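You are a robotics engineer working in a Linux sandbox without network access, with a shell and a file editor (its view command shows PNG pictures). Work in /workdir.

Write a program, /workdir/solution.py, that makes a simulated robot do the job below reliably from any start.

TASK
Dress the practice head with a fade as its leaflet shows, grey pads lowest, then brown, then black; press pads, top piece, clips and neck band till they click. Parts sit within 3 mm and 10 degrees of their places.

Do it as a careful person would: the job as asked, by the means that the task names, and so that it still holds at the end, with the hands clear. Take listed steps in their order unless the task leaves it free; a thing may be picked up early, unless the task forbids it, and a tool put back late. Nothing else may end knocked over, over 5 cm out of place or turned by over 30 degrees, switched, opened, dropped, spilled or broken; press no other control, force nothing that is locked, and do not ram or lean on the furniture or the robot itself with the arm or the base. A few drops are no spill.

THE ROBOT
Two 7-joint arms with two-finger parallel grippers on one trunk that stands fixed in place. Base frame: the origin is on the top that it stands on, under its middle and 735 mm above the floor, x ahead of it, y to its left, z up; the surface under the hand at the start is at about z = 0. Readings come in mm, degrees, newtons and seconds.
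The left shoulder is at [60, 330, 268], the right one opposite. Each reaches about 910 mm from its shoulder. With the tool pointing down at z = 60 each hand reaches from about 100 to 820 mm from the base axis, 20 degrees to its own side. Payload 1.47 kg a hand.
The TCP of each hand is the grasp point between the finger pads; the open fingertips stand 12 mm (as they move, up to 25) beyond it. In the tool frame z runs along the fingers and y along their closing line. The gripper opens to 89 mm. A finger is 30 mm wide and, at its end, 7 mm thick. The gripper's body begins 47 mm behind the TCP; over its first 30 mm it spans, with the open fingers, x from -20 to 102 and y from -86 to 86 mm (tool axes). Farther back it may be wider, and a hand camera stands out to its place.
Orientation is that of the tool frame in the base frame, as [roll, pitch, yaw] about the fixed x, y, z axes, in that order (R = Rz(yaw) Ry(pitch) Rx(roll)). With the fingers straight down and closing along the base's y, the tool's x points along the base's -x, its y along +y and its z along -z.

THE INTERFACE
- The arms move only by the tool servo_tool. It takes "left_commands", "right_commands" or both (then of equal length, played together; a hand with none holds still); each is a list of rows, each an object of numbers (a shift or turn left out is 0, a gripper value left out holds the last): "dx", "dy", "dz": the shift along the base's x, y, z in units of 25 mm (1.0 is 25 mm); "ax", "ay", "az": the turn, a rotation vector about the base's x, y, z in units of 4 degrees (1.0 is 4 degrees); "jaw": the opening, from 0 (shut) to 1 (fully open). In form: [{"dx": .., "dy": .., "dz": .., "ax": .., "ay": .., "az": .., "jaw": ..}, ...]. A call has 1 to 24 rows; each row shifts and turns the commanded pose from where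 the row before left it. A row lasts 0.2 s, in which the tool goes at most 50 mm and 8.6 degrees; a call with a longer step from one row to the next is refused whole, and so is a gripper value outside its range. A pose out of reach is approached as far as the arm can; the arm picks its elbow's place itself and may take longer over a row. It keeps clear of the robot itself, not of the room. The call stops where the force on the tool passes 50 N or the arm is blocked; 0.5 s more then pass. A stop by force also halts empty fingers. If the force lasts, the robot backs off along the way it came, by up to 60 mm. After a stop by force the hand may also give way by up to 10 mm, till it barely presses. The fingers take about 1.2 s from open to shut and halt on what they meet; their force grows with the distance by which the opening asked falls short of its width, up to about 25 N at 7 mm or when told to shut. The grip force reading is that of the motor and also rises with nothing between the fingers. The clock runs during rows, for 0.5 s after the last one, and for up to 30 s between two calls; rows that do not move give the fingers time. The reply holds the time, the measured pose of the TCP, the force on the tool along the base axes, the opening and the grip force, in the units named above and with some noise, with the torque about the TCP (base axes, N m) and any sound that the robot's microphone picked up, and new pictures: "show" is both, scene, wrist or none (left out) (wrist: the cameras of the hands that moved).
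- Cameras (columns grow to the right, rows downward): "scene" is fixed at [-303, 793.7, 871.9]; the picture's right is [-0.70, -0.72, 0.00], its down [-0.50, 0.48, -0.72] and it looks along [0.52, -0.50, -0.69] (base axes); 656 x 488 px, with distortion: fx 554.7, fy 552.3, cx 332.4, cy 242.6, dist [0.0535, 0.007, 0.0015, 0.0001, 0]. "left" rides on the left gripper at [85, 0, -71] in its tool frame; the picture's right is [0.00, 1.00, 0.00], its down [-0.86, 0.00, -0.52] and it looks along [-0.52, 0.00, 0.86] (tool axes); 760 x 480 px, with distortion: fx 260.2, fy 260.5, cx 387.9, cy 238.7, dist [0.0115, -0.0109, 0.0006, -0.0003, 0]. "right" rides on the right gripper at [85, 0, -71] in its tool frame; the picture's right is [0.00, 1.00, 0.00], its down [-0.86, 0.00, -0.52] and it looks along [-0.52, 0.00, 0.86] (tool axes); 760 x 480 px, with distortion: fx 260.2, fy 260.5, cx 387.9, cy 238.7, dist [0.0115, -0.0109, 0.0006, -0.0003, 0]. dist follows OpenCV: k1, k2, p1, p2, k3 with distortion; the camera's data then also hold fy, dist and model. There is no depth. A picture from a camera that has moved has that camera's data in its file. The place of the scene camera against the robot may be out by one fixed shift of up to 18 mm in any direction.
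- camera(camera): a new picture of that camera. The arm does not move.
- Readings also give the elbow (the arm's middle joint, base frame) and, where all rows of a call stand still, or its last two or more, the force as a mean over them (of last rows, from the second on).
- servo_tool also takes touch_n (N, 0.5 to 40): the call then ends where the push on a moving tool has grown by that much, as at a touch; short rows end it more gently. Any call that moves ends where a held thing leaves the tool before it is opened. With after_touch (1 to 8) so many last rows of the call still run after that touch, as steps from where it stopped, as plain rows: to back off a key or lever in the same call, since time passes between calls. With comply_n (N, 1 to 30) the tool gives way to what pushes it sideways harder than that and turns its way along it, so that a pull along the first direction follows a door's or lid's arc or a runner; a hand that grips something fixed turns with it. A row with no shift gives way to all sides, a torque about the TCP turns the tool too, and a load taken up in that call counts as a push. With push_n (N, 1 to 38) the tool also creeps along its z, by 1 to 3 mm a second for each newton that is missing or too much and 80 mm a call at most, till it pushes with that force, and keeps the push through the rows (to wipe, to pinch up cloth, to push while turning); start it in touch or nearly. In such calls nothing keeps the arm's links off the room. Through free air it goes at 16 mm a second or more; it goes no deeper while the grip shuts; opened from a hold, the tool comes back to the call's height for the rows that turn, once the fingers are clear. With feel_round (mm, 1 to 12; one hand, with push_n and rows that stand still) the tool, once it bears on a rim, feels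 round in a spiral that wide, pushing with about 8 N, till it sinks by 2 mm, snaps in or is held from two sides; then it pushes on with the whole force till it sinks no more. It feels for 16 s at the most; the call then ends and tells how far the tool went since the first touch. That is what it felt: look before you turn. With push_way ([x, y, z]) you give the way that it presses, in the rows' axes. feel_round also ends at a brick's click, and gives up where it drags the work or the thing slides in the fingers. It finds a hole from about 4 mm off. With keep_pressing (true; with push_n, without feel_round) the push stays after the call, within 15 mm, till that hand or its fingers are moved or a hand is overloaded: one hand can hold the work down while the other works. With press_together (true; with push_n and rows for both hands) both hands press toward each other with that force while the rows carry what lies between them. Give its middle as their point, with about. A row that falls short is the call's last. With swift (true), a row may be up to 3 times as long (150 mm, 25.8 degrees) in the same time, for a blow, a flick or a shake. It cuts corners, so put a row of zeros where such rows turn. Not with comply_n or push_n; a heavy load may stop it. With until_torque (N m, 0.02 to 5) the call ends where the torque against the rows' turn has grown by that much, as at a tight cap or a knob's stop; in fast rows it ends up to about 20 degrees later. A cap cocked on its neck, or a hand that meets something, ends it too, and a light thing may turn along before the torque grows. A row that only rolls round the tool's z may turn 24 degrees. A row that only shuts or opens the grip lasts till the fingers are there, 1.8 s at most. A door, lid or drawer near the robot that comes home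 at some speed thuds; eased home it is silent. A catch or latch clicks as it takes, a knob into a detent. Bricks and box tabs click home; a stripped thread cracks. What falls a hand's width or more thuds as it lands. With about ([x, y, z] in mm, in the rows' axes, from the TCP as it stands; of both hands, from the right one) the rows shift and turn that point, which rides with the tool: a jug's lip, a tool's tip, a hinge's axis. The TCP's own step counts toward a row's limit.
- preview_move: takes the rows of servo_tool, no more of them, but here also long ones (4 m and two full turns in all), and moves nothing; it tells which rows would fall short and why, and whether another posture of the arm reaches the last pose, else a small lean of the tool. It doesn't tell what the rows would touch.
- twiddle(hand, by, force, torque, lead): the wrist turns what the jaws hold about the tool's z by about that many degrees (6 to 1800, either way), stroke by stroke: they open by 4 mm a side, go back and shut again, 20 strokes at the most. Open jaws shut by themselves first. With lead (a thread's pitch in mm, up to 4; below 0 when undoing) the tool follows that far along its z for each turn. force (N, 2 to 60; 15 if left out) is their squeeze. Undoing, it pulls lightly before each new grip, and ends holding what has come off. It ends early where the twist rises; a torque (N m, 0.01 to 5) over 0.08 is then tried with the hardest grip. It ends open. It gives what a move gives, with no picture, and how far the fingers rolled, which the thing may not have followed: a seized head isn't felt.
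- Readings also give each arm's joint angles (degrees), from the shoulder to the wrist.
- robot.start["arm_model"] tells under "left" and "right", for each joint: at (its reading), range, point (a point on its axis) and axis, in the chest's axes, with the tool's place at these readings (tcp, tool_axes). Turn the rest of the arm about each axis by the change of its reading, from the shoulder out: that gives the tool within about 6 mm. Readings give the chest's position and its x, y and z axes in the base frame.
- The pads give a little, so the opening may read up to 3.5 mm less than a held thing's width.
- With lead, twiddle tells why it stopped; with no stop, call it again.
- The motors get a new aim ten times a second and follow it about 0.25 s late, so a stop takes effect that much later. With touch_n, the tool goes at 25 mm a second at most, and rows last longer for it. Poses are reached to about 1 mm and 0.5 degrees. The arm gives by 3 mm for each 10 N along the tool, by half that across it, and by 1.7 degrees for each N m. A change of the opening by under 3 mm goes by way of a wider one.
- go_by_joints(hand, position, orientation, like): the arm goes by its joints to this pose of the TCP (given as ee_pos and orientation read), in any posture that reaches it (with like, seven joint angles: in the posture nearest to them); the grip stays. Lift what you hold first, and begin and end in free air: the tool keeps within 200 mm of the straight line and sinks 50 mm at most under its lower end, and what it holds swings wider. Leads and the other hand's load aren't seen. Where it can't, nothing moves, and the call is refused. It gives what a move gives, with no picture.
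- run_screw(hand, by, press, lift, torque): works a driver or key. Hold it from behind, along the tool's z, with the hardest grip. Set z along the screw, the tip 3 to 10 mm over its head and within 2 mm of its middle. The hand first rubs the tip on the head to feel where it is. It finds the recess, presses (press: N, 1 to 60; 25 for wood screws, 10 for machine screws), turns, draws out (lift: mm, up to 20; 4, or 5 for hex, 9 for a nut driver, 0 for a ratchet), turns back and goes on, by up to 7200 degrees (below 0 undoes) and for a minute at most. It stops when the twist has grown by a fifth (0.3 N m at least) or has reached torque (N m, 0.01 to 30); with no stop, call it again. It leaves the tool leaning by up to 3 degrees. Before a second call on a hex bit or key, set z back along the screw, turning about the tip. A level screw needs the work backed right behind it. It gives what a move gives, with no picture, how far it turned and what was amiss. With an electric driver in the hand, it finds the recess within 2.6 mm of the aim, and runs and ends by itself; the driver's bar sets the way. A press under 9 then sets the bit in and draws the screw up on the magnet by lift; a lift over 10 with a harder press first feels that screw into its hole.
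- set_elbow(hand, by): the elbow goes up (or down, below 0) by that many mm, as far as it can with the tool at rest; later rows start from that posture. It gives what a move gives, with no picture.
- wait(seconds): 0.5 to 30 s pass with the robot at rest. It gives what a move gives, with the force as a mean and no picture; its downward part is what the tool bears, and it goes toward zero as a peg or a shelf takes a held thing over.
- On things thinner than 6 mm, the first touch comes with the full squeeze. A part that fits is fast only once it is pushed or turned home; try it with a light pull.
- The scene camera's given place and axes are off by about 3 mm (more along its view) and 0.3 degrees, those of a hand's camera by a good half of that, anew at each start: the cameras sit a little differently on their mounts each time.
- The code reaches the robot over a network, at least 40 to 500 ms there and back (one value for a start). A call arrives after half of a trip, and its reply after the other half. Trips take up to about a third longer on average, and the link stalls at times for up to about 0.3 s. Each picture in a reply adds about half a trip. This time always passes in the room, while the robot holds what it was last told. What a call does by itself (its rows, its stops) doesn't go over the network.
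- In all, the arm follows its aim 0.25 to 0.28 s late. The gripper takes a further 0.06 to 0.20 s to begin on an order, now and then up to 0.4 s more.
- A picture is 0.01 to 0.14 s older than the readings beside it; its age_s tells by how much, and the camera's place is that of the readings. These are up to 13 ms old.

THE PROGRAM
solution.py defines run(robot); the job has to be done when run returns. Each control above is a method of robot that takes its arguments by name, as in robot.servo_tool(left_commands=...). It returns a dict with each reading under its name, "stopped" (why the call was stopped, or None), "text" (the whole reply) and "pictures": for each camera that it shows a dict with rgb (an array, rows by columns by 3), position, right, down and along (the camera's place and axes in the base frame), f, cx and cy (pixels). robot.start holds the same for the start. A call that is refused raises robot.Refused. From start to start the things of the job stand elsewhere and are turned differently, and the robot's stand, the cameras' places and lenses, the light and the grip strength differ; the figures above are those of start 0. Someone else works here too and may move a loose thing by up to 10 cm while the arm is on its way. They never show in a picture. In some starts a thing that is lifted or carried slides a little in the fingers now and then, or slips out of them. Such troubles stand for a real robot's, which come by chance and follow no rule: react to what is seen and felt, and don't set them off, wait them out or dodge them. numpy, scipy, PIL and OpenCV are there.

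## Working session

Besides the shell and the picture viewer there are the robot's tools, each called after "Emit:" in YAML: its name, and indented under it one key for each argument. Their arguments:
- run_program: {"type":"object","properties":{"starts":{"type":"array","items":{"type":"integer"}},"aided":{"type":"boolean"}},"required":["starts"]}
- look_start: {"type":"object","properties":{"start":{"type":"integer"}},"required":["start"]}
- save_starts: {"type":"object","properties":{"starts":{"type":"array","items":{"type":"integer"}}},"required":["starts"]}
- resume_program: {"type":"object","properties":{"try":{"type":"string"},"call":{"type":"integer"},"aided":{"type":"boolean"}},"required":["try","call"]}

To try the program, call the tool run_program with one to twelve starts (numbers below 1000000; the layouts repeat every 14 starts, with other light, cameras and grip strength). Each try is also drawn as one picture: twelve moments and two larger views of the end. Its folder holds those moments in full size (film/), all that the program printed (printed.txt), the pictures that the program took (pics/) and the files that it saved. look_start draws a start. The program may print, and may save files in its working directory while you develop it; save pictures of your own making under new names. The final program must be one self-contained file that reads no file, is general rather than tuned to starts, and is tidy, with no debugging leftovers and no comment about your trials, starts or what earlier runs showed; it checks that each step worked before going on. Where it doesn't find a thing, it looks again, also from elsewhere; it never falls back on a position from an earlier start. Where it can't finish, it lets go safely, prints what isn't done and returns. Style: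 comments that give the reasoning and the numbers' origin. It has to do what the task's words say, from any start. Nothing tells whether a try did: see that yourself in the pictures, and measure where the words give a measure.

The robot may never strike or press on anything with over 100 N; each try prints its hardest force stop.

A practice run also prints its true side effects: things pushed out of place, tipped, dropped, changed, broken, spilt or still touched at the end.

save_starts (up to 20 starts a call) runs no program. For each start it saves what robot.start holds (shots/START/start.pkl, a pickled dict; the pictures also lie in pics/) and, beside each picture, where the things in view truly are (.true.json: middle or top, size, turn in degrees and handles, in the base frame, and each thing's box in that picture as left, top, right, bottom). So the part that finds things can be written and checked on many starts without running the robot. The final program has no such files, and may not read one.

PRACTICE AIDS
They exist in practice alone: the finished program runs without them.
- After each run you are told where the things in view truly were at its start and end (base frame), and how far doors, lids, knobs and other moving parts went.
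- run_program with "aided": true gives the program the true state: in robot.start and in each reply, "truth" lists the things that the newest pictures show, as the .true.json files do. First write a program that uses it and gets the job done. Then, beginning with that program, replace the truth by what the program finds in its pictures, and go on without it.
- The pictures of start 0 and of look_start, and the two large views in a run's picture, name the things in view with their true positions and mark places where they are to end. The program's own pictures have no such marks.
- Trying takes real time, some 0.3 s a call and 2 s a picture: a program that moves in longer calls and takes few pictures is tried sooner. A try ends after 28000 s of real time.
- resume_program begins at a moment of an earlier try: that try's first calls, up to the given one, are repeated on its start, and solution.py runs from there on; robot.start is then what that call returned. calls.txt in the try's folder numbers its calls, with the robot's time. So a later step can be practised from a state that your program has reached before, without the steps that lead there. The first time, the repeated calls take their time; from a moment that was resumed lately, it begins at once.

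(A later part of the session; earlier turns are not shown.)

```bash
cd /workdir && wc -l prog/* && cat prog/60_arm* prog/65_room* prog/70_hand*
```

```text
   88 prog/10_geometry.py
   48 prog/20_shapes.py
  159 prog/25_parts.py
  110 prog/30_camera.py
   87 prog/35_fit.py
   85 prog/40_head.py
  111 prog/60_arm.py
  101 prog/65_room.py
  303 prog/70_hand.py
  203 prog/75_table.py
   67 prog/78_held.py
  120 prog/80_plan.py
  168 prog/85_handle.py
  280 prog/90_job.py
 1930 total


# ---------------------------------------------------------------------------------- kinematics

# Link lengths, as in robot.start["arm_model"]: shoulder to elbow, elbow to wrist, wrist to TCP.
UPPER_ARM = np.array([52.5, 0, 293.0])
FOREARM = np.array([-77.5, 0, 342.5])
WRIST = np.array([-76.0, 0, 247.0])

# Balls that cover the arm: link, centre in that link's frame, radius. Link 0 is the column.
ARM_BALLS = np.array([
    (0, 0, 0, -268, 66), (0, 0, 0, -225, 52), (0, 0, 0, -185, 52), (0, 0, 0, -145, 52),
    (0, -68, 0, -238, 28), (0, 0, 0, -100, 54), (0, 0, 0, -50, 58), (1, 0, -20, 0, 58),
    (2, 0, 60, 0, 56), (2, 0, 62, 50, 54), (2, 0, 58, 100, 54), (2, 0, 0, 115, 50),
    (2, 0, 0, 165, 48), (3, 0, 0, 215, 48), (3, 15, 10, 260, 52), (3, 52, 20, 293, 56),
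    (4, 0, -55, 0, 54), (4, -40, -55, 45, 52), (4, -75, -48, 88, 52), (4, -77, 0, 100, 48),
    (4, -77, 0, 150, 46), (5, 0, 0, -140, 46), (5, 20, 0, -95, 44), (5, 20, 20, -50, 44),
    (5, 0, 35, 0, 44), (6, 0, -35, 0, 48), (6, -40, -20, 0, 52), (6, -76, 0, -10, 44),
    (6, -76, 0, 35, 44), (6, -76, 0, 75, 44)], float)
BALL_LINK = ARM_BALLS[:, 0].astype(int)


def hand_balls(gap):
    """Balls that cover the gripper and its camera in the tool frame, the last 20 mm of the
    fingers left out: those go where the work is."""
    tip, inner = tip_length(gap), gap / 2
    balls = [(86, 0, -86, 24), (55, 0, -105, 16), (-40, 0, -100, 26)]
    for side in (-1, 1):
        balls += [(0, 14 * side, -135, 38), (3, 20 * side, -100, 36), (5, 26 * side, -70, 29),
                  (0, (inner + 30) * side, tip - 77, 16), (0, (inner + 17) * side, tip - 56, 17),
                  (0, (inner + 2) * side, tip - 36, 17)]
    return np.array(balls, float)


def wrap(degrees):
    return (degrees + 180) % 360 - 180


class Arm:
    """One arm's geometry. The left arm is the right one's mirror image, so its odd joints read
    the other way round; joint angles are kept here with the right arm's signs."""

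    def __init__(self, start, hand):
        model = start["arm_model"][hand]
        odd = np.sign(model["axis"][0][2])
        self.sign = np.array([odd, 1, odd, 1, odd, 1, odd])
        self.base = shift(*np.add(start["chest position"], model["point"][0]))
        self.low, self.high = np.array(model["range"]).T
        self.cover = np.c_[ARM_BALLS[:, 1:4] * [1, odd, 1], np.ones(len(ARM_BALLS))]

    def frames(self, joints):
        """The frames of the column, the six links and the tool, for each row of joint angles."""
        q = np.atleast_2d(joints).T
        steps = (turn("z", q[0]), turn("y", q[1]), turn("z", q[2]),
                 shift(*UPPER_ARM) @ turn("y", q[3]), shift(*FOREARM) @ turn("z", q[4]),
                 turn("y", q[5]), shift(*WRIST) @ turn("z", q[6] + 180))
        first = np.broadcast_to(self.base, steps[0].shape)
        return np.stack(list(itertools.accumulate(steps, np.matmul, initial=first)), 1)

    def balls(self, joints, on_tool):
        """Centres and radii of the arm's balls, followed by those given in the tool frame."""
        frames = self.frames(joints)
        arm = (frames[:, BALL_LINK, :3] @ self.cover[..., None])[..., 0]
        hand = on_tool[:, :3] @ frames[:, 7, :3, :3].transpose(0, 2, 1) + frames[:, 7, None, :3, 3]
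        return np.concatenate([arm, hand], 1), np.r_[ARM_BALLS[:, 4], on_tool[:, 3]]

    def slack(self, joints):
        """How far the tightest joint is from its end."""
        return np.minimum(joints - self.low, self.high - joints).min(-1)

    def postures(self, pose):
        """The postures that reach a pose. With the last joint fixed the wrist's place is known
        and the other six follow in closed form, so that joint is swept."""
        q7 = np.repeat(np.arange(-172.0, 173, 2), 2)
        link6 = pose @ turn("z", -q7 - 180) @ shift(*-WRIST)
        reach = link6[:, :3, 3] - self.base[:3, 3]
        upper, fore = norm(UPPER_ARM), norm(FOREARM)
        with np.errstate(invalid="ignore"):
            bend = np.arccos(((reach ** 2).sum(1) - upper ** 2 - fore ** 2) / (2 * upper * fore))
            q4 = np.degrees(bend + np.arcsin(UPPER_ARM[0] / upper) - np.arcsin(FOREARM[0] / fore))
            in4 = FOREARM + turn("y", -q4)[:, :3, :3] @ UPPER_ARM
            in6 = np.einsum("nij,ni->nj", link6[:, :3, :3], reach)
            spread = np.arccos(in4[:, 2] / np.hypot(in6[:, 0], in6[:, 2]))
        q6 = np.degrees(np.arctan2(-in6[:, 0], in6[:, 2]) + spread * np.resize([1, -1], len(q7)))
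        in5 = np.einsum("nij,nj->ni", turn("y", q6)[:, :3, :3], in6)
        q5 = np.degrees(np.arctan2(0, in4[:, 0]) - np.arctan2(in5[:, 1], in5[:, 0]))
        link3 = link6 @ turn("y", -q6) @ turn("z", -q5) @ turn("y", -q4)
        q1 = np.degrees(np.arctan2(link3[:, 1, 2], link3[:, 0, 2]))
        q2 = np.degrees(np.arccos(np.clip(link3[:, 2, 2], -1, 1)))
        q3 = np.degrees(np.arctan2(link3[:, 2, 1], -link3[:, 2, 0]))
        joints = wrap(np.r_[np.c_[q1, q2, q3, q4, q5, q6, q7],
                            np.c_[q1 + 180, -q2, q3 + 180, q4, q5, q6, q7]])
        return joints[self.slack(joints) > 3]

    def follow(self, joints, poses):
        """The postures that the arm passes when the tool goes through these nearby poses with
        the least joint motion, for several first postures at once. NaN: it can't follow."""
        joints, passed = np.atleast_2d(joints).copy(), []
        for pose in poses:
            for _ in range(3):
                frames = self.frames(joints)
                tool = frames[:, 7]
                axes = np.stack([frames[:, j + 1, :3, 2 - j % 2] for j in range(7)], 1)
                levers = tool[:, None, :3, 3] - frames[:, 1:, :3, 3]
                jacobian = np.concatenate([np.cross(axes, levers) / 300, axes], -1)
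                twist = np.cross(tool[:, :3, :3], pose[:3, :3], axis=-2).sum(-1) / 2
                error = np.c_[(pose[:3, 3] - tool[:, :3, 3]) / 300, twist]
                gram = jacobian.transpose(0, 2, 1) @ jacobian + 1e-4 * np.eye(6)
                joints += np.degrees(jacobian @ np.linalg.solve(gram, error[..., None]))[..., 0]
            passed.append(np.where(norm(error, axis=1, keepdims=True) < 0.002, joints, np.nan))
        return np.stack(passed, 1)


# ------------------------------------------------------------------------------------ the room

class Part:
    """A loose part and where it was last seen."""

    def __init__(self, kind, pose, trust=0.0):
        self.kind, self.pose = kind, pose
        self.overlap = -1.0  # of its silhouette with its colour, 0.7 to 0.9 for a true part
        self.fit = 0.0  # the share of its outline that lay on edges
        self.lead = 0.0  # by how much that was more than with the part turned end for end
        self.trust = trust  # all that, together with how near and how fully it was seen
        self.measured_by = None  # the hand that has had a close look at it

    @property
    def place(self):
        return carry(self.pose, self.kind.middle)

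    @property
    def pieces(self):
        return carry(self.pose, self.kind.pieces)

    def distance(self, points):
        return box_distance(carry(inverse(self.pose), points), self.kind.low, self.kind.high)


def head_distance(points):
    """Distance from the head with its hair and its stand, for points in the head's frame."""
    skull = carry(inverse(SKULL), points)
    ear = np.stack([points[..., 0], abs(points[..., 1]), points[..., 2]], -1)
    return np.min([
        norm(skull, axis=-1) - SKULL_RADIUS,
        np.maximum(norm(skull - [0, 0, 9], axis=-1) - 103, skull[..., 0] + 30),  # pads
        np.maximum(norm(skull, axis=-1) - 103, 76 - skull @ [-0.26, 0, 0.97]),  # top piece
        norm(skull - [25, 0, -45], axis=-1) - 62,  # jaw
        np.maximum(rod_distance(skull, (0, 0, 0), (0, 0, -140)) - 50, -137 - skull[..., 2]),  # neck
        rod_distance(ear, (0, 82, 100), (28, 80, 112)) - 20,
        rod_distance(points, (-147, 0, 0), (-147, 0, 88)) - 13,  # post
        box_distance(points, (-178, -52, 0), (-93, 52, 9))], 0)  # foot plate


def leaflet_distance(points):
    depth, half, height = LEAFLET_FACE
    face = (points[..., 2] * depth - points[..., 0] * height) / np.hypot(depth, height)
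    return np.maximum(face, box_distance(points, (0, -half, 0), (LEAFLET_DEPTH, half, height)))


def mast_distance(points):
    """Distance from the robot's camera mast: its foot, its sloping plate and its pole."""
    plate = carry(turn("y", -14) @ shift(-73, 0, -109), points)
    return np.min([rod_distance(points, (0, 0, 0), (0, 0, 60)) - 52,
                   box_distance(plate, (-215, -28, -26), (3, 28, 3)),
                   rod_distance(points, (-10, 0, 120), (-230, 0, 1000)) - 25], 0)


class Room:
    """What the arms have to keep clear of, apart from the table and each other."""

    def __init__(self):
        self.head = self.leaflet = None
        self.parts = []
        self.fallen = {}  # where a part of a kind was lost; only such kinds may lie overturned
        self.snaps = 0  # how many were heard in all
        self.fast = 0  # how many parts are latched on the head

    def listen(self, reply):
        """A part snaps as it latches and pops as it comes loose."""
        sounds = " ".join(re.findall(r"heard: (.*)", reply.get("text", "")))
        snaps = len(re.findall(r"snap|click", sounds))
        self.snaps += snaps
        self.fast += snaps - sounds.count("pop")

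    def inside(self, points):
        """How far points lie inside the edges of our stretch of the table."""
        x, y, _ = np.moveaxis(carry(inverse(self.head), points), -1, 0)
        return np.min([x - TABLE_X[0], TABLE_X[1] - x, y - NEXT_JOB, TABLE_LEFT - y], 0)

    def fixed_distance(self, points):
        gaps = [mast_distance(points)]
        if self.head is not None:
            local = carry(inverse(self.head), points)
            gaps += [head_distance(local), TABLE_X[1] + 10 - local[..., 0],  # the wall
                     box_distance(local, (100, -2000, 0), (400, NEXT_JOB, 280)),
                     box_distance(local, (-250, -2000, 0), (400, NEXT_JOB - 20, 70))]
        if self.leaflet is not None:
            gaps.append(leaflet_distance(carry(inverse(self.leaflet), points)) - 3)
        else:
            gaps.append(points[..., 2] - LEAFLET_FACE[2] + 300 * (points[..., 0] < 160))
        return np.min(gaps, 0)

    def distance(self, points, ignore=None):
        """`ignore` is what the hand works on: a loose part, or "head" for its tufts and clips."""
        gaps = self.fixed_distance(points)
        if self.head is not None and ignore != "head":
            crown = carry(inverse(self.head @ STUD_FRAMES[-1]), points)
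            gaps = np.minimum(gaps, box_distance(crown, (-29, -26, 0), (29, 16, 45)))
        low = points[..., 2] < 150
        others = [part.distance(points[low]) for part in self.parts if part is not ignore]
        gaps[low] = np.min([gaps[low], *others], 0)
        return gaps


# -------------------------------------------------------------------------------------- moving

class Trouble(Exception):
    """A step didn't work; the job looks again and goes on from what it finds."""


class GiveUp(Exception):
    """The job can't be finished."""


Station = collections.namedtuple("Station", "joints merit")  # a merit of 0 leaves nothing to wish


def tip_balls(gap):
    """Balls that cover the last 20 mm of the fingers."""
    tip, inner = tip_length(gap), gap / 2
    return np.array([(x, (inner + r) * side, tip - back, r) for side in (-1, 1)
                     for x, back, r in ((-5, 4, 4), (5, 4, 4), (-8, 15, 7), (8, 15, 7))])


def leg(a, b):
    """Postures every 2 degrees along the straight way between two."""
    return np.linspace(a, b, int(abs(b - a).max() / 2) + 2)


class Planner:
    """Chooses one arm's postures and ways."""

    MARGIN = 18.0  # kept on the way: it covers the balls' fit and the arm's lag

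    def __init__(self, start, name, room):
        self.name, self.room, self.arm = name, room, Arm(start, name)
        self.other = None
        self.hold = None  # what it holds
        self.joints = np.array(start[name + "_joint angles"]) * self.arm.sign
        self.gap = float(start[name + "_finger_gap"])
        # At rest the arm is folded and points outward, off the work.
        self.rest = np.array([115 * np.sign(self.arm.base[1, 3]), -20, 0, 115, 0, 85, 0.0])
        self.random = np.random.default_rng(0)

    def load(self):
        """Balls round the fingertips and what they hold, in the tool frame."""
        held = [self.hold.kind.balls_at(self.hold.pose)] if self.hold else []
        return np.concatenate([tip_balls(self.gap), *held])

    def clearance(self, joints, gap, load=None, ignore=None, other=None):
        """The least distance from anything, for each posture. `load` are more balls on the tool;
        `other` is the other arm's posture, its rest if left out."""
        on_tool = hand_balls(gap) if load is None else np.r_[hand_balls(gap), load]
        centres, radii = self.arm.balls(joints, on_tool)
        link = np.r_[BALL_LINK, np.full(len(on_tool), 7)]
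        theirs, their_radii = self.other.arm.balls(
            self.other.rest if other is None else other,
            np.r_[hand_balls(self.other.gap), self.other.load()])

        def between(mine, places, sizes):
            a = centres[:, mine]
            square = ((a ** 2).sum(-1)[:, :, None] + (places ** 2).sum(-1)[:, None]
                      - 2 * a @ places.transpose(0, 2, 1))
            return (np.sqrt(abs(square)) - radii[mine, None] - sizes).min((1, 2))

        moving, trunk, upper = link >= 2, link <= 1, (link == 2) | (link == 3)
        room = np.minimum(self.room.distance(centres[:, moving], ignore), centres[:, moving, 2])
        return np.min([(room - radii[moving]).min(1), between(moving, theirs, their_radii),
                       between(link >= 5, centres[:, trunk], radii[trunk]),
                       between(link >= 6, centres[:, upper], radii[upper])], 0)

    def station(self, poses, gap, ignore=None, other=None):
        """The best posture at the last of these poses for working at the first, or None."""
        starts = self.arm.postures(poses[0])
        if len(starts):
            starts = starts[self.clearance(starts, gap, None, ignore, other) > 0]
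        if not len(starts):
            return None
        ways = self.arm.follow(starts[::1 + len(starts) // 60], poses)
        ways = ways[np.isfinite(ways).all((1, 2))]
        if not len(ways):
            return None
        clear = self.clearance(ways.reshape(-1, 7), gap, None, ignore, other).reshape(len(ways), -1)
        slack = self.arm.slack(ways).min(1)
        # A stretched elbow or wrist makes the joints race; a low elbow drifts into things.
        stretch = np.minimum(ways[..., 3] - 30, abs(ways[..., 5])).min(1)
        elbow = self.arm.frames(ways[:, 0])[:, 4, 2, 3]
        merit = (np.minimum(clear.min(1), 20) + 0.3 * np.minimum(clear[:, -1], 50)
                 + 0.4 * np.minimum(slack, 30) + 0.3 * np.minimum(stretch, 20) + elbow / 50 - 64)
        # A flipped wrist, or an arm wound round its column, is a long way from all other postures.
        wound = abs(ways[:, 0, 0] + ways[:, 0, 2])
        merit -= 10 * (ways[:, 0, 5] < 0) + np.maximum(wound - 130, 0) / 4
        merit[(clear.min(1) < 0) | (slack < 5)] = -np.inf
        best = np.argmax(merit - abs(ways[:, -1] - self.joints).max(1) / 40)
        return Station(ways[best, -1], merit[best]) if np.isfinite(merit[best]) else None

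    def passable(self, ends):
        """The test of whether postures may be passed on the way between these two."""
        load = self.load()

        def room_at(joints):
            space = self.clearance(joints, self.gap, load, other=self.other.joints)
            return space, self.hold and self.room.inside(self.arm.frames(joints)[:, 7, :3, 3])

        end_space, end_inside = room_at(ends)

        def free(joints):
            space, inside = room_at(joints)
            # The ends may be tighter than the margin, so it builds up away from them.
            wanted = end_space - 1 + abs(joints[:, None] - ends).max(-1) / 2
            clear = space >= np.minimum(wanted.min(1), self.MARGIN)
            # A part is carried well inside the table's edges, never over the floor.
            return clear & (inside > min(*(end_inside - 15), 140)) if self.hold else clear

        return free

    def route(self, goal):
        """Postures from here to the goal between which the joints can go straight."""
        ends = np.array([self.joints, goal])
        free = self.passable(ends)

        def open_leg(a, b):
            return free(leg(a, b)[::6]).all() and free(leg(a, b)).all()

        def shortened(first, *rest):
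            far = max(i for i, stop in enumerate(rest) if i == 0 or open_leg(first, stop))
            return [rest[far]] + (shortened(*rest[far:]) if rest[far + 1:] else [])

        def grow(tree, stop):
            """Lead one of a tree's ways toward a stop. Gives that way if it gets there."""
            way = tree[0]
            if not open_leg(way[-1], stop):
                way = min(tree, key=lambda known: norm(known[-1] - stop))
                passed = leg(way[-1], stop)
                blocked = np.flatnonzero(~free(passed))
                if len(blocked):
                    if blocked[0] > 6:
                        tree.append(way + [passed[blocked[0] - 3]])
                    return None
            tree.append(way + [stop])
            return way

        if open_leg(*ends):
            return [goal]
        # Two trees of ways grow from the ends, the shortest detours first, till they meet.
        trees = [[[ends[0]]], [[ends[1]]]]
        for spread in (12, 25, 40, 60, 80, 80, 100, 100):
            stops = (ends[0] + self.random.random((200, 1)) * (ends[1] - ends[0])
                     + self.random.normal(0, spread, (200, 7)))
            stops = stops[(self.arm.slack(stops) > 8) & free(stops)]
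            for stop in sorted(stops, key=lambda joints: norm(joints - ends, axis=1).sum())[:50]:
                there, back = (grow(tree, stop) for tree in trees)
                if there and back:
                    return shortened(*there, stop, *back[::-1])
        print("  ends", ends.round().tolist())  #DEV
        raise Trouble(f"no free way for the {self.name} arm")

    def direct(self, goal):
        """Whether go_by_joints may take the straight way there: it wants the tool within 200 mm
        of the straight line and 50 mm at most under its lower end."""
        tools = self.arm.frames(leg(self.joints, goal))[:, 7, :3, 3]
        bow = norm(tools - np.linspace(tools[0], tools[-1], len(tools)), axis=1).max()
        return bow < 170 and tools[[0, -1], 2].min() - tools[:, 2].min() < 35


class Hand(Planner):
    """One arm with its gripper and camera."""

    def __init__(self, robot, name, room):
        super().__init__(robot.start, name, room)
        self.robot = robot
        self.skew = np.eye(4)  # how the camera truly sits
        self.head = None  # the head's pose as this hand measured it
        # The TCP's reading and the camera's place differ by a steady millimetre; everything is
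        # measured with the camera, so its frame is used.
        tool = View(robot.start["pictures"][name]).tool
        self.bias = tool[:3, 3] - robot.start[name + "_ee_pos"]
        self.read(robot.start)
        self.aim = self.pose  # the pose last commanded
        self.stopped, self.text = None, ""

    def read(self, reply):
        place, angles, joints, self.force, self.gap = (
            np.float64(reply[f"{self.name}_{what}"])
            for what in ("ee_pos", "orientation", "joint angles", "ft_force", "finger_gap"))
        self.pose = shift(*(place + self.bias))
        self.pose[:3, :3] = Rotation.from_euler("xyz", angles, degrees=True).as_matrix()
        self.joints = joints * self.arm.sign
        self.time = reply.get("time")  #DEV

    def note(self, reply):
        self.stopped, self.text = reply.get("stopped"), reply.get("text", "")
        self.read(reply)
        self.other.read(reply)
        self.room.listen(reply)

    def servo(self, rows, **options):
        self.note(self.robot.servo_tool(**{self.name + "_commands": rows}, **options))

    def move(self, *stages, gap=None, hold=0, **options):
        """Straight lines through stages of (pose, mm per row). True if it got to the end."""
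        rows, aims = [], [self.aim]
        for pose, pace in stages:
            first = aims[-1]
            way = pose[:3, 3] - first[:3, 3]
            twist = six_of(pose @ inverse(first))[3:]
            count = int(max(1, np.ceil(norm(way) / pace), np.ceil(norm(twist) / 6)))
            row = dict(zip(("dx", "dy", "dz", "ax", "ay", "az"),
                           (np.r_[way / 25, twist / 4] / count).tolist()))
            rows += [row if gap is None else {**row, "jaw": gap / OPEN}] * count
            aims.append(pose)
        rows += [{"dx": 0.0}] * hold
        for first in range(0, len(rows), 24):
            self.servo(rows[first:first + 24], **options)
            if self.stopped or "out of reach" in self.text:
                self.aim = self.pose
                if "row's line" in self.text:  # after a touch the aim stays on the line
                    way = way / norm(way)
                    self.aim = shift(*way * (way @ (self.pose - aims[-1])[:3, 3])) @ aims[-1]
                return False
        self.aim = aims[-1]
        return True

    def grip(self, gap):
        self.servo([{"jaw": float(np.clip(gap / OPEN, 0, 1))}])

    def close_on(self, grasp):
        """Shut the fingers. True if they halt at the grasp's width, give or take their padding."""
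        self.grip(0)
        if abs(self.gap - grasp.width) > 2: print("  gap", self.gap, grasp.width)  #DEV
        return abs(self.gap - grasp.width) < 4

    def let_go(self, gap):
        self.grip(gap)
        self.hold = None

    def check_hold(self):
        """The fingers shut fully once their part has slipped out."""
        if self.hold and (self.gap < 3 or "left the tool" in self.text):
            kind, self.hold = self.hold.kind, None
            self.room.fallen[kind.name] = self.pose[:3, 3]
            print("  lost at", self.pose[:3, 3], self.gap, "t", self.time)  #DEV
            raise Trouble(f"the {kind.title} slipped out of the fingers")

    def back_off(self, *stages):
        """A move into free air, taken up again if it is stopped."""
        if not self.move(*stages):
            self.move(stages[-1])

    def feel_round(self, way):
        """Press gently and circle till the part finds its seat."""
        self.servo([{"dx": 0.0}] * 3, push_n=12, feel_round=5, push_way=way.tolist())
        self.aim = self.pose

    def travel(self, goal, alone=True):
        """Go to a posture by a free way. With `alone`, the other arm makes room first."""
        if alone:
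            self.other.park()
        for _ in range(4):
            for stop in self.route(goal):
                if not self.go(stop):
                    break
            if max(apart(self.aim, self.arm.frames(goal)[0, 7])) < 1:
                return
        raise Trouble(f"the {self.name} arm refused the way")

    def go(self, goal, halvings=3):
        """One leg by the joints, in halves if it is too long for one call. False if it is refused
        or ends with the elbow elsewhere: the way on has to be planned anew then."""
        if self.direct(goal):
            pose = self.arm.frames(goal)[0, 7]
            angles = Rotation.from_matrix(pose[:3, :3]).as_euler("xyz", degrees=True)
            try:
                self.note(self.robot.go_by_joints(
                    hand=self.name, position=(pose[:3, 3] - self.bias).tolist(),
                    orientation=angles.tolist(), like=(goal * self.arm.sign).tolist()))
            except self.robot.Refused:
                pass
            else:
                self.aim = self.pose if self.stopped else pose
                self.check_hold()
                if self.stopped:
                    raise Trouble(f"the {self.name} arm stopped: {self.stopped}")
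                elbows = self.arm.frames([self.joints, goal])[:, 4, :3, 3]
                if norm(elbows[0] - elbows[1]) > 25: print("POSTURE", self.joints, goal)  #DEV
                return norm(elbows[0] - elbows[1]) < 25
        return (halvings > 0 and self.go((self.joints + goal) / 2, halvings - 1)
                and self.go(goal, halvings - 1))

    def park(self):
        if apart(self.pose, self.arm.frames(self.rest)[0, 7])[0] > 20:
            self.travel(self.rest, alone=False)

    def look(self):
        reply = self.robot.camera(camera=self.name)
        self.room.listen(reply)
        return self.view_of(reply)

    def view_of(self, reply):
        """This hand's picture in a reply, with balls round what it may show of the arms."""
        own, other = (hand.arm.balls(hand.joints, hand_balls(hand.gap)) for hand in (self, self.other))
        arms = np.r_[np.c_[own[0][0], own[1]][:np.sum(BALL_LINK < 6)], np.c_[other[0][0], other[1]]]
        view = View(reply["pictures"][self.name], self.skew, self.gap, arms)  #DEV
        return self.robot.keep(self, view, reply)  #DEV
        return View(reply["pictures"][self.name], self.skew, self.gap, arms)
```

```bash
cd /workdir && cat prog/80_plan.py prog/85_handle.py
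```

```text
# ------------------------------------------------------------------------------ choosing grasps

LIFT = 90.0  # from a part on the table back to where the approach to it begins
STAND_OFF = 60.0  # likewise from its place on the head


def line_of(pose, way, length):
    """Poses along a straight line from a pose."""
    return [shift(*np.multiply(way, d)) @ pose for d in np.linspace(0, length, 5)]


def gaze(target, distance, yaw, pitch):
    """The tool pose whose camera looks at a target; at a pitch of 31 it looks straight down."""
    axes = turn("z", yaw) @ turn("y", pitch) @ DOWN
    return shift(*(target - carry(axes @ MOUNT, [0, 0, distance]))) @ axes


def table_station(hand, part, tool, grasp):
    """Where the arm stands to take or put down a part with this tool pose, as Planner.station."""
    poses = line_of(tool, -tool[:3, 2], LIFT)

    def space(balls, passed):
        centres = np.array([carry(pose, balls[:, :3]) for pose in passed])
        return (hand.room.distance(centres, part) - balls[:, 3]).min()

    if space(hand_balls(grasp.opening), poses) < 0:
        return None
    spare = min(space(tip_balls(grasp.opening), poses),
                space(part.kind.balls_at(inverse(tool) @ part.pose), poses[1:]))
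    found = hand.station(poses, grasp.opening, part) if spare > -2 else None
    return found and Station(found.joints, found.merit + 2 * min(spare - 5, 0))


def head_station(hand, seat, held, gap):
    """Where the arm stands to press on a part that lies at `held` in the tool frame."""
    seat = hand.head @ seat
    return hand.station(line_of(seat @ inverse(held), seat[:3, 2], STAND_OFF), gap + 8, "head")


Way = collections.namedtuple("Way", "merit hand grasp")
Pick = collections.namedtuple("Pick", "merit hand grasp part pose joints")


def mountings(hands, kind, seat):
    """The ways in which a part can be pressed on, the best first."""
    stations = ((hand, grasp, head_station(hand, seat, inverse(grasp.tool), grasp.width))
                for hand in hands if hand.head is not None for grasp in kind.grasps if grasp.mounts)
    return sorted((Way(station.merit - grasp.cost, hand, grasp)
                   for hand, grasp, station in stations if station), key=lambda way: -way.merit)


def best_pick(ways, parts, least=-np.inf):
    """The best way to take one of these parts, or None."""
    best = None
    for merit, hand, grasp in sorted(ways, key=lambda way: -way.merit):
        for part in parts:
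            # A part that this hand has already measured is preferred, so the choice settles.
            bound = merit - 8 * (part.measured_by is not hand)
            for end in (0, 180) if part.kind.symmetric else (0,):
                pose = part.pose @ turn("z", end) @ grasp.squaring
                station = bound > least and table_station(hand, part, pose @ grasp.tool, grasp)
                if station and bound + station.merit > least:
                    least = bound + station.merit
                    best = Pick(least, hand, grasp, part, pose, station.joints)
    return best


def any_pick(hands, parts):
    """The best way to get one of these parts off its place by whatever grasp, or None."""
    for choice in (lambda kind: kind.grasps, Kind.makeshifts):
        picks = [best_pick([Way(-grasp.cost, hand, grasp) for grasp in choice(part.kind)
                            for hand in hands], [part]) for part in parts]
        if any(picks):
            return max(filter(None, picks), key=lambda pick: pick.merit)
    return None


def meeting(giver, kind, held):
    """How the other hand can take a part that lies at `held` in this one: its grasp, and the
    postures of both arms. They meet between their columns, above the head and the leaflet."""
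    def fingers_apart(grasp):
        mine, theirs = tip_balls(giver.gap), tip_balls(grasp.width)
        gaps = norm(mine[:, None, :3] - carry(held @ grasp.tool, theirs[:, :3]), axis=-1)
        return (gaps - mine[:, 3:] - theirs[:, 3]).min() > 1

    # The deepest grasps come last in a kind's list.
    ways = [grasp for grasp in kind.grasps if grasp.lean == 0 and fingers_apart(grasp)][-2:]
    across, best = -90 * np.sign(giver.arm.base[1, 3]), (-np.inf, None)
    for grasp, x, yaw, roll in itertools.product(ways, (340, 420), (-25, 0, 25), range(15, 360, 45)):
        # Both hands point down by the same angle.
        dip = 90 - np.degrees(np.arccos(np.clip((held @ grasp.tool)[2, 2], -1, 1))) / 2
        tool = shift(x, 0, 350) @ turn("z", across + yaw) @ turn("y", 90 + dip) @ turn("z", roll)
        giving = giver.station(line_of(tool, -tool[:3, 2], STAND_OFF)[::-1], giver.gap + 20)
        if giving and giving.merit > best[0]:
            tool = tool @ held @ grasp.tool
            taking = giver.other.station(line_of(tool, -tool[:3, 2], LIFT), grasp.opening,
                                         other=giving.joints)
            if taking and giving.merit + taking.merit > best[0]:
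                best = (giving.merit + taking.merit, (grasp, giving.joints, taking.joints))
    if not best[1]:
        raise Trouble(f"the hands can't meet to turn the {kind.title} over")
    print("  meeting", round(best[0]), best[1][0].width, best[1][1:])  #DEV
    return best[1]


def free_spots(room, kind):
    """Places on the table where a part can be put down, the best first."""
    spots = Grid((140, -600), (580, 800), 20).at(15).reshape(-1, 3)
    space = np.min([room.distance(spots) - norm((kind.high - kind.low)[:2]) / 2 - 10,
                    room.distance(spots + [0, 0, 130]) - 90,  # for the gripper's body
                    norm(abs(spots[:, :2]) - [60, 330], axis=1) - 180,  # off the arms' own feet
                    room.inside(spots) - 90], 0)
    # Spots between the arms come first, as both can reach them.
    merit = np.where(space > 0, np.minimum(space, 50) - abs(spots[:, 1]) / 15, -np.inf)
    while np.isfinite(merit.max()):
        spot = spots[merit.argmax()]
        merit[norm(spots - spot, axis=1) < 70] = -np.inf
        yield spot


# ------------------------------------------------------------------------------ handling a part

def pick_up(pick, wary):
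    """Take a part from the table, unless it has been moved since it was measured."""
    hand, grasp, part = pick.hand, pick.grasp, pick.part
    tool = pick.pose @ grasp.tool
    hand.grip(min(hand.gap, grasp.opening))
    hand.travel(pick.joints)
    try:
        hand.move((tool @ shift(z=-50), 20), gap=grasp.opening, hold=2)
        if not Sight(hand.look(), hand.room).confirms(part, wary):
            raise Trouble(f"the {part.kind.title} is no longer where it was")
        hand.move((tool @ shift(z=-6), 5), (tool, 2), touch_n=6)
        if apart(hand.aim, tool)[0] > 2:
            raise Trouble(f"the fingers met something on their way to the {part.kind.title}")
        if not hand.close_on(grasp):
            raise Trouble(f"the fingers didn't close on the {part.kind.title}")
        # The closing fingers have brought the part into their middle and square to them.
        off = nudge(six_of(inverse(hand.pose) @ tool) * [1, 0, 1, 0, 1, 0])
        hand.hold = Hold(part.kind, grasp, off @ inverse(grasp.tool), hand.look())
        hand.room.parts.remove(part)
    except Trouble:
        part.measured_by = None
        hand.grip(grasp.opening)
        raise
    finally:
        hand.back_off((tool @ shift(z=-LIFT), 15))
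    hand.check_hold()


def put_down(hand, part, joints):
    """Set the held part on the table, so that it lies as `part` does."""
    hold = hand.hold
    hand.travel(joints)
    hold.update(hand.look())
    tool = part.pose @ inverse(hold.pose)
    try:
        hand.move((tool @ shift(z=-LIFT), 20), (tool @ shift(z=-60), 20))
        hand.check_hold()
        hand.move((tool @ shift(z=-6), 5), (tool @ shift(z=2), 1.5), touch_n=3)
        hand.check_hold()
        hand.room.parts.append(part)  # whatever it touched, the place is taken now
        # If it touches early at a second place too, it is the part itself that hangs low.
        if apart(hand.pose, tool)[0] > 8 and not hold.touched_early:
            hold.touched_early, part.trust = True, 0.0
            raise Trouble(f"the {hold.kind.title} touched something above the table")
        hand.let_go(hold.grasp.opening)
    finally:
        hand.back_off((tool @ shift(z=-LIFT), 15))


def turn_over(giver):
    """Pass a part that was picked up overturned to the other hand, which takes it by its top."""
    taker, hold, kind = giver.other, giver.hold, giver.hold.kind.upright
    grasp, giving, taking = meeting(giver, kind, hold.pose @ hold.kind.turned)
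    giver.travel(giving)
    taker.grip(grasp.opening)
    taker.travel(taking, alone=False)
    giver.check_hold()
    hold.update(giver.look())
    tool = giver.pose @ hold.pose @ hold.kind.turned @ grasp.tool
    taker.move((tool @ shift(z=-45), 15))
    taker.move((tool @ shift(z=-6), 5), (tool, 2), touch_n=4)
    if apart(taker.aim, tool)[0] > 3 or not taker.close_on(grasp):
        taker.grip(grasp.opening)
        taker.back_off((tool @ shift(z=-LIFT), 15))
        raise Trouble(f"the other hand didn't get hold of the {kind.title}")
    giver.let_go(giver.gap + 20)
    giver.back_off((giver.aim @ shift(z=-STAND_OFF), 10))
    taker.hold = Hold(kind, grasp, inverse(grasp.tool), taker.look())


def push_to(hand, goal, normal, limit):
    """Move slowly toward a pose till something snaps or resists with `limit` newtons, and ease
    off. Gives how far short of the pose the hand is."""
    idle, fast = hand.force, hand.room.fast

    def short():
        return (hand.pose - goal)[:3, 3] @ normal

    hand.move((goal, 1.2), touch_n=4)
    for _ in range(12):  # the arm gives 3 mm for 10 N, so each step adds about 4 N
        print(f"    push {short():.1f} {((hand.force - idle) @ normal):.1f}N fast {hand.room.fast}", six_of(inverse(goal) @ hand.pose)[:2], (hand.force - idle) @ goal[:3, :2])  #DEV
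        if hand.room.fast > fast or (hand.force - idle) @ normal > limit or short() < 0.8:
            break
        hand.move((shift(*-1.2 * normal) @ hand.aim, 2), hold=2)
    if (hand.force - idle) @ normal > 5:
        hand.move((shift(*-normal) @ hand.pose, 2))
    return short()


# How far from the skull's middle the fingertips must stay beside a pad: at the skin, or at the
# top of the row below. A finger that opens while it bears on that row would tear it off.
SHOULDERS = {"grey": SKULL_RADIUS, "brown": 100.0, "black": 103.7}


def lowest_height(hold):
    """How high above its place a held part is when the fingers may go no farther."""
    width = hold.grasp.width
    tips = box(np.linspace(-15, 15, 7), (-width / 2, width / 2), [tip_length(width)])
    radii = norm(carry(shift(z=SKULL_RADIUS) @ inverse(hold.pose), tips), axis=1)
    height = SHOULDERS.get(hold.kind.name, 0) - radii.min()
    return height if height > 0.5 else -3.0


def set_on(hand, seat):
    """Put the held part on its stud, push it as far as the fingers may go and let go. If it
    doesn't find its stud, it stays in the hand."""
    hold, normal, fast = hand.hold, seat[:3, 2], hand.room.fast

    def over(height):
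        return seat @ shift(z=height) @ inverse(hold.pose)

    def entered():
        height = (inverse(seat) @ hand.pose @ hold.pose)[2, 3]
        return hand.room.fast > fast or height < max(lowest_height(hold), 3) + 1.5

    # A stud touches its socket's rim 6 mm before it is home; a clip's teeth are 13 mm long.
    near = 22 if hold.kind.name in TUFTS else 12
    try:
        hand.move((over(STAND_OFF), 15), (over(40), 15))
        hand.check_hold()
        if not hand.move((over(near + 4), 5), (over(near), 2), hold=1, touch_n=10):
            hand.check_hold()
            raise Trouble(f"the {hold.kind.title} met something on its way to its place")
        hold.update(hand.look())
        hand.move((over(near), 2), hold=2)
        # The socket's chamfer leads the stud in with some 5 N; more means it stands on the rim.
        push_to(hand, over(lowest_height(hold)), normal, 10)
        if not entered():
            hand.check_hold()
            hand.feel_round(-normal)
            st(hand, seat, "feel")  #DEV
        if not entered():
            raise Trouble(f"the {hold.kind.title} didn't find its place")
        st(hand, seat, "release")  #DEV
        hand.let_go(hold.grasp.width + 9)
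    except Trouble:
        hand.back_off((shift(*15 * normal) @ hand.pose, 5), (over(STAND_OFF), 15))
        raise


def press_home(hand, kind, seat, grasp):
    """Press on a part with the fingertips, the hand turned as for this grasp. Gives how far above
    its place the part then is: far below zero if it isn't there."""
    gap = 33 if kind.name == "top" else 4  # the top piece is pressed by its two tufts
    tool = seat @ Grasp(gap, shift(z=kind.high[2]), grasp.yaw, grasp.lean).tool
    normal = seat[:3, 2]
    hand.back_off((shift(*10 * normal) @ hand.aim, 5), (shift(*14 * normal) @ tool, 6))
    hand.grip(gap)
    height = push_to(hand, shift(*-6 * normal) @ tool, normal, 18) - 6
    hand.back_off((shift(*14 * normal) @ tool, 5))
    print("   home", round(height, 1))  #DEV
    return height


def take_back(hand, hold, seat):
    """Grasp a part that lies loose on its place again, if it is still there."""
    tool = seat @ shift(z=max(lowest_height(hold), 0) + 1) @ inverse(hold.pose)
    hand.grip(hold.grasp.opening)
    hand.move((shift(*20 * seat[:3, 2]) @ tool, 5), (tool, 2), touch_n=3)
    if hand.close_on(hold.grasp):
        hand.hold = hold
    else:
        hand.room.fallen[hold.kind.name] = seat[:3, 3]
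        hand.grip(hold.grasp.opening)
```

```bash
cd /workdir && cat prog/90_job.py; cat src/rec.py
```

```text
# ------------------------------------------------------------------------------------- the job

class Step:
    """A kind of part and its place in the head's frame."""

    def __init__(self, name, seat):
        self.kind, self.seat = KINDS[name], seat


# The leaflet's steps in their order. A row is filled from one side to the other, so that no pad
# has to go in between two others.
STEPS = [*(Step(colour, on_skull(row, column)) for colour, row in ROWS.items() for column in COLUMNS),
         Step("top", STUD_FRAMES[-1]),
         *(Step(colour, STUD_FRAMES[-1] @ tuft) for colour, tuft in TUFTS.items()),
         Step("band", NECK)]


class Job:
    """Does one action at a time, each chosen from what is then known of the room."""

    def __init__(self, robot):
        self.robot, self.room = robot, Room()
        self.hands = left, right = [Hand(robot, name, self.room) for name in HANDS]
        left.other, right.other = right, left
        self.done = []
        self.ways = {}  # for each step, how its part can be pressed on
        self.setbacks = 0  # since the last part went on

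    @property
    def to_do(self):
        return [step for step in STEPS if step not in self.done]

    def look_at(self, hands, target, distance, yaw=180):
        """Look at a place with the first of these hands that can, from as straight above as its
        surroundings allow and with the hand turned as near to `yaw` as it can be."""
        corners = target + box((-22, 22), (-22, 22), [5])
        swings = (0, 45, -45, 90, -90, 135, -135, 180)
        for hand, pitch, swing in itertools.product(hands, (22, 0, -15), swings):
            pose = gaze(target, distance, yaw + swing, pitch)
            lines = np.linspace(corners, (pose @ MOUNT)[:3, 3], 30)[3:]
            station = self.room.fixed_distance(lines).min() > 8 and hand.station([pose], OPEN)
            if station and station.merit > -25:
                hand.travel(station.joints)
                hand.grip(OPEN)  # open fingers hide least
                return hand.look()
        return None

    def nearest(self, place):
        return sorted(self.hands, key=lambda hand: norm(hand.arm.base[:3, 3] - place))

    def survey(self):
        """Find the head, the leaflet and the loose parts, and learn how the cameras sit."""
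        views = [hand.view_of(self.robot.start) for hand in self.hands]
        lookouts = list(box([350], (-400, 400, -150, 150), [LEAFLET_FACE[2] + 15]))
        while (head := spot_head(views)) is None:
            if not lookouts:
                raise GiveUp("the head isn't to be seen")
            place = lookouts.pop()
            views += filter(None, [self.look_at(self.nearest(place), place, 200)])
        self.room.head, self.room.leaflet = head, spot_leaflet(views, head)
        for hand in self.nearest(head[:3, 3]):
            views += self.calibrate(hand)
        self.room.leaflet = spot_leaflet(views, self.room.head)
        for view in views:
            self.take_in(view)
        print("head", six_of(self.room.head), "leaflet", six_of(self.room.leaflet), "parts", len(self.room.parts))  #DEV

    def calibrate(self, hand):
        """Let a hand measure the studs from all round; one that can't will only pass parts on to
        the other. Gives the views."""
        target, views = carry(self.room.head, [0, 0, 205]), []
        way = hand.arm.base[:3, 3] - target
        for yaws in ((-100, -20, 30, 110), (140, 60, 0, -60)):
            for yaw, pitch in zip(yaws + np.degrees(np.arctan2(way[1], way[0])), (0, 31, -5, 0)):
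                station = hand.station([gaze(target, 260, yaw, pitch)], hand.gap)
                if station:
                    hand.travel(station.joints)
                    views.append(hand.look())
            if len(views) >= 3:
                head, skew, share = measure_head(views, self.room.head)
                print(hand.name, len(views), six_of(head), six_of(skew), round(share, 2))  #DEV
                if share > 0.5:
                    self.room.head, hand.head, hand.skew = head, head, skew
                    break
        return views

    def take_in(self, view):
        """Bring the list of loose parts up to date with a picture. Gives those newly entered."""
        sight, entered = Sight(view, self.room), []
        wanted = {step.kind for step in self.to_do}
        parts = [part for part in self.room.parts
                 if part.kind.upright in wanted and sight.shows(part)]
        for new in sight.parts():
            rivals = [old for old in parts
                      if min(old.distance(new.place), new.distance(old.place)) < 5]
            if new.kind.upright in wanted and all(new.trust > old.trust and not old.measured_by
                                                  for old in rivals):
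                parts = [old for old in parts if old not in rivals] + [new]
                entered.append(new)
        self.room.parts = parts
        return [part for part in entered if part in parts]

    def candidates(self, kind):
        """The loose parts of a kind: no more of them than are still to be put on."""
        parts = [part for part in self.room.parts if part.kind.upright is kind]
        parts.sort(key=lambda part: -part.trust)
        return parts[:sum(step.kind is kind for step in self.to_do)]

    def measure(self, pick):
        """Find a part's exact pose from nearby, with the hand that is to take it."""
        hand, sought = pick.hand, pick.part
        # After each setback the look comes from another side.
        yaw = heading(pick.pose @ pick.grasp.tool) + 180 + 70 * self.setbacks
        view = self.look_at([hand], sought.place, 200, yaw)
        if view is None:
            hand.travel(pick.joints)
            view = hand.look()
        self.room.parts.remove(sought)
        for part in self.take_in(view):
            if part.kind.name == sought.kind.name and norm(part.place - sought.place) < 60:
                print("  seen", part.place, "%.0f ov %.2f fit %.2f lead %.2f" % (heading(part.pose), part.overlap, part.fit, part.lead), "moved %.0f %.0f" % apart(part.pose, sought.pose), dev_error(view, part), view.tag)  #DEV
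                if part.overlap > 0.6 and part.lead > 0.05:
                    part.measured_by = hand
                    return
        raise Trouble(f"the {sought.kind.title} didn't show clearly where it was expected")

    def search(self, kind):
        """Look over the table, stretch by stretch, till a part of this kind shows."""
        places = carry(self.room.head, box((-230, -10, 210), range(-440, 560, 190), [10]))
        first = self.room.fallen.get(kind.name, self.room.head[:3, 3])
        for place in sorted(places, key=lambda place: norm(place - first)):
            view = self.look_at(self.nearest(place), place, 330, 180 + 70 * self.setbacks)
            if view:
                self.take_in(view)
            if self.candidates(kind):
                return
        raise Trouble(f"no {kind.title} is to be seen")

    def set_aside(self, hand, ways=()):
        """Put the held part on the table, if possible so that one of `ways` can take it up."""
        hold, best = hand.hold, (-np.inf,)
        top = ways[0].merit if ways else 0
        for spot in itertools.islice(free_spots(self.room, hold.kind), 16):
            for yaw in range(0, 360, 45):
                part = Part(hold.kind, hold.kind.lying_at(spot, yaw), trust=1.0)
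                station = table_station(hand, part, part.pose @ inverse(hold.pose), hold.grasp)
                if station and station.merit > best[0]:
                    again = best_pick(ways, [part], top - 100)
                    merit = station.merit + (again.merit - top if again else -100 * bool(ways))
                    if merit > best[0]:
                        best = (merit, part, station.joints)
            if best[0] > -25:
                break
        if len(best) == 1:
            raise GiveUp(f"there is no room to put down the {hold.kind.title}")
        print("  aside", best[0].round(), six_of(best[1].pose))  #DEV
        put_down(hand, *best[1:])

    def carry_to(self, hand, step):
        """Bring the held part in front of its place."""
        for _ in range(3):
            planned = hand.hold.pose
            station = head_station(hand, step.seat, planned, hand.gap)
            if not station:
                break
            hand.travel(station.joints)
            hand.hold.update(hand.look())
            if max(apart(planned, hand.hold.pose)) < 4:  # else the station may no longer do
                return
        raise Trouble(f"the {step.kind.title} has slid too far in the fingers")

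    def mount(self, hand, step):
        """Press the held part on; it counts as done only if it snaps."""
        self.carry_to(hand, step)
        hold, seat, away, snaps = hand.hold, hand.head @ step.seat, hand.aim, self.room.snaps
        set_on(hand, seat)
        if self.room.fast <= len(self.done):
            press_home(hand, step.kind, seat, hold.grasp)
        if self.room.snaps == snaps:
            take_back(hand, hold, seat)
        else:
            self.done.append(step)
            self.setbacks = 0
        hand.back_off((shift(*15 * seat[:3, 2]) @ hand.aim, 5), (away, 15))
        if step not in self.done:
            raise Trouble(f"the {step.kind.title} didn't snap")

    def secure(self):
        """A part has popped loose: press all again, from the newest outward, till it snaps back
        or is found missing."""
        newest = self.done[-1].seat
        for step in sorted(self.done, key=lambda step: apart(step.seat, newest)[0]):
            _, hand, grasp = self.ways[step][0]
            hand.grip(grasp.width)
            hand.travel(head_station(hand, step.seat, inverse(grasp.tool), grasp.width).joints)
            away, seat = hand.aim, hand.head @ step.seat
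            if press_home(hand, step.kind, seat, grasp) < -4 and self.room.fast < len(self.done):
                self.done.remove(step)
                self.room.fallen[step.kind.name] = seat[:3, 3]
            hand.back_off((away, 15))
            if self.room.fast >= len(self.done):
                return
        print("A part popped, and none snapped when all were pressed again: one may be loose.")
        self.room.fast = len(self.done)

    def advance(self, step):
        """Take the next action toward getting a step done."""
        kind = step.kind
        if step not in self.ways:
            self.ways[step] = mountings(self.hands, kind, step.seat)
        if not self.ways[step]:
            raise GiveUp(f"no hand reaches the place of the {kind.title}")
        for hand in self.hands:
            if hand.hold:
                self.set_aside(hand, self.ways[step] if hand.hold.kind is kind else ())
        if not self.candidates(kind):
            self.search(kind)
        parts = self.candidates(kind)
        # A part that no hand can both take and press on is first moved to a better place.
        direct = best_pick(self.ways[step], [part for part in parts if part.kind is kind])
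        pick = direct or any_pick(self.hands, parts)
        if not pick:
            self.room.parts.remove(parts[-1])
            raise Trouble(f"no hand can get at the {kind.title}")
        print(kname(pick.part.kind), pick.hand.name, "direct" if direct else "RELAY", "w", pick.grasp.width, "lean", pick.grasp.lean, "cost", round(pick.grasp.cost), "merit %.0f" % pick.merit, pick.part.place, "t", pick.hand.time, "call", self.robot.n)  #DEV
        if pick.part.measured_by is not pick.hand:
            self.measure(pick)
            return
        pick_up(pick, wary=self.setbacks < 2)
        if direct:
            self.mount(pick.hand, step)
        elif pick.part.kind is not kind:
            turn_over(pick.hand)

    def dress(self):
        """A part takes two actions, and two more each time it has to be moved or turned over."""
        for _ in range(12 * len(STEPS)):
            self.room.fast = min(max(self.room.fast, 0), len(self.done))
            try:
                if self.room.fast < len(self.done) and not any(hand.hold for hand in self.hands):
                    self.secure()
                elif self.to_do:
                    self.advance(self.to_do[0])
                else:
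                    return
            except Trouble as trouble:
                print(f"Setback: {trouble}.")
                self.setbacks += 1
                if self.setbacks > 6: raise GiveUp("dev")  #DEV
                if self.setbacks > 14:
                    break
        raise GiveUp("too many setbacks")

    def finish(self):
        """Put down whatever is still held and take the hands away."""
        for hand in sorted(self.hands, key=lambda hand: not hand.hold):
            try:
                if hand.hold:
                    self.set_aside(hand)
                hand.park()
            except (Trouble, GiveUp) as trouble:
                print(f"The {hand.name} hand stays where it is: {trouble}.")


def run(robot):
    robot = Recorder(robot)  #DEV
    job = Job(robot)
    robot.job = job  #DEV
    try:
        job.survey()
        job.dress()
    except (Trouble, GiveUp) as trouble:
        print(f"Stopping: {trouble}.")
    job.finish()
    if job.to_do:
        print("Not put on:", ", ".join(step.kind.title for step in job.to_do) + ".")
    else:
        print("The head is dressed.")


import pickle,sys,time
np.set_printoptions(precision=1,suppress=True,linewidth=200)
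NAMES={'stubble pad':'grey','short hair pad':'brown','long hair pad':'black','top hair piece':'top','orange claw clip':'orange','pink claw clip':'pink','neck band':'band'}
CENTRE={'grey':(0,-1.9,2.4),'brown':(0,0,4.6),'black':(0,1.9,7),'top':(0,17.4,4.6),'orange':(0,0,1.7),'pink':(0,0,1.7),'band':(0,0,-23.6)}
_print=print
def print(*a):
    with open('trace.txt','a') as f: _print(*a,file=f)
    if str(a[0]).startswith(('Setback','Stopping','Not put','The ','A part','CRASH')): _print(*a)
def kname(k): return k.name+{1:'',0:'/side',-1:'/over'}[round(k.turned[2,2])]
def dev_error(view,p):
    T=[t for t in (view.truth or []) if NAMES.get(t['name'])==p.kind.name]
    if not T: return ''
    c=carry(p.pose@p.kind.turned,CENTRE[p.kind.name]); t=min(T,key=lambda t:norm(t['centre']-c))
    return 'ERR %s %.0f'%(((c-t['centre'])@p.pose[:3,:3])[:2],wrap(heading(p.pose)-t['yaw']))
def st(h,seat,tag):
    if not h.hold: return
    e=six_of(inverse(seat)@h.pose@h.hold.pose)
    print(f'    {tag} p={e[:3]} F={h.force@seat[:3,:3]} gap={h.gap}')
class Recorder:
    def __init__(s,robot): s.robot=robot; s.start=robot.start; s.Refused=robot.Refused; s.log=[]; s.n=0
    def __getattr__(s,name):
        def call(**kw):
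            try: r=getattr(s.robot,name)(**kw); s.n+=1
            except s.Refused as e: s.n+=1; print('    REFUSED',s.n,name,str(e)[:300],np.round(kw.get('like',0)),np.round(kw.get('position',0))); raise
            ex=' | '.join(x[:200] for x in r.get('text','').split('\n') if x and not x.startswith(('left_','right_','chest','time','left joints','right joints')) and 'changed by as much as was asked' not in x and x!='heard: snap')
            if ex and (name!='camera' or 'heard' in ex): print('    #',s.n,name,ex[:400])
            return r
        return call
    def keep(s,hand,view,reply):
        P=dict(reply['pictures'][hand.name]); f=sys._getframe(2); names=[]
        while f and len(names)<3: names.append(f.f_code.co_name); f=f.f_back
        tag='%03d_%s'%(s.n,names[2] if names[1]=='look_at' else names[1] if s.n else hand.name); room=hand.room
        P.update(name=tag,hand=hand.name,truth=reply.get('truth'),gap=hand.gap,skew=hand.skew,head=room.head,own_head=hand.head,leaflet=room.leaflet,arms=view.arms,parts=[(kname(p.kind),p.pose) for p in room.parts],step=len(s.job.done),fallen=dict(room.fallen),hold=hand.hold and (kname(hand.hold.kind),hand.hold.first,hand.hold.pose,hand.hold.view.tag),joints=[h.joints for h in s.job.hands])
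        cv2.imwrite(tag+'.png',P.pop('rgb')[...,::-1]); s.log.append(P); pickle.dump(s.log,open('log.pkl','wb')); view.truth=reply.get('truth'); view.tag=tag
        return view
_run=run
def run(robot):
    try: _run(robot)
    except Exception:
        import traceback; print('CRASH',traceback.format_exc()[-1200:])
```

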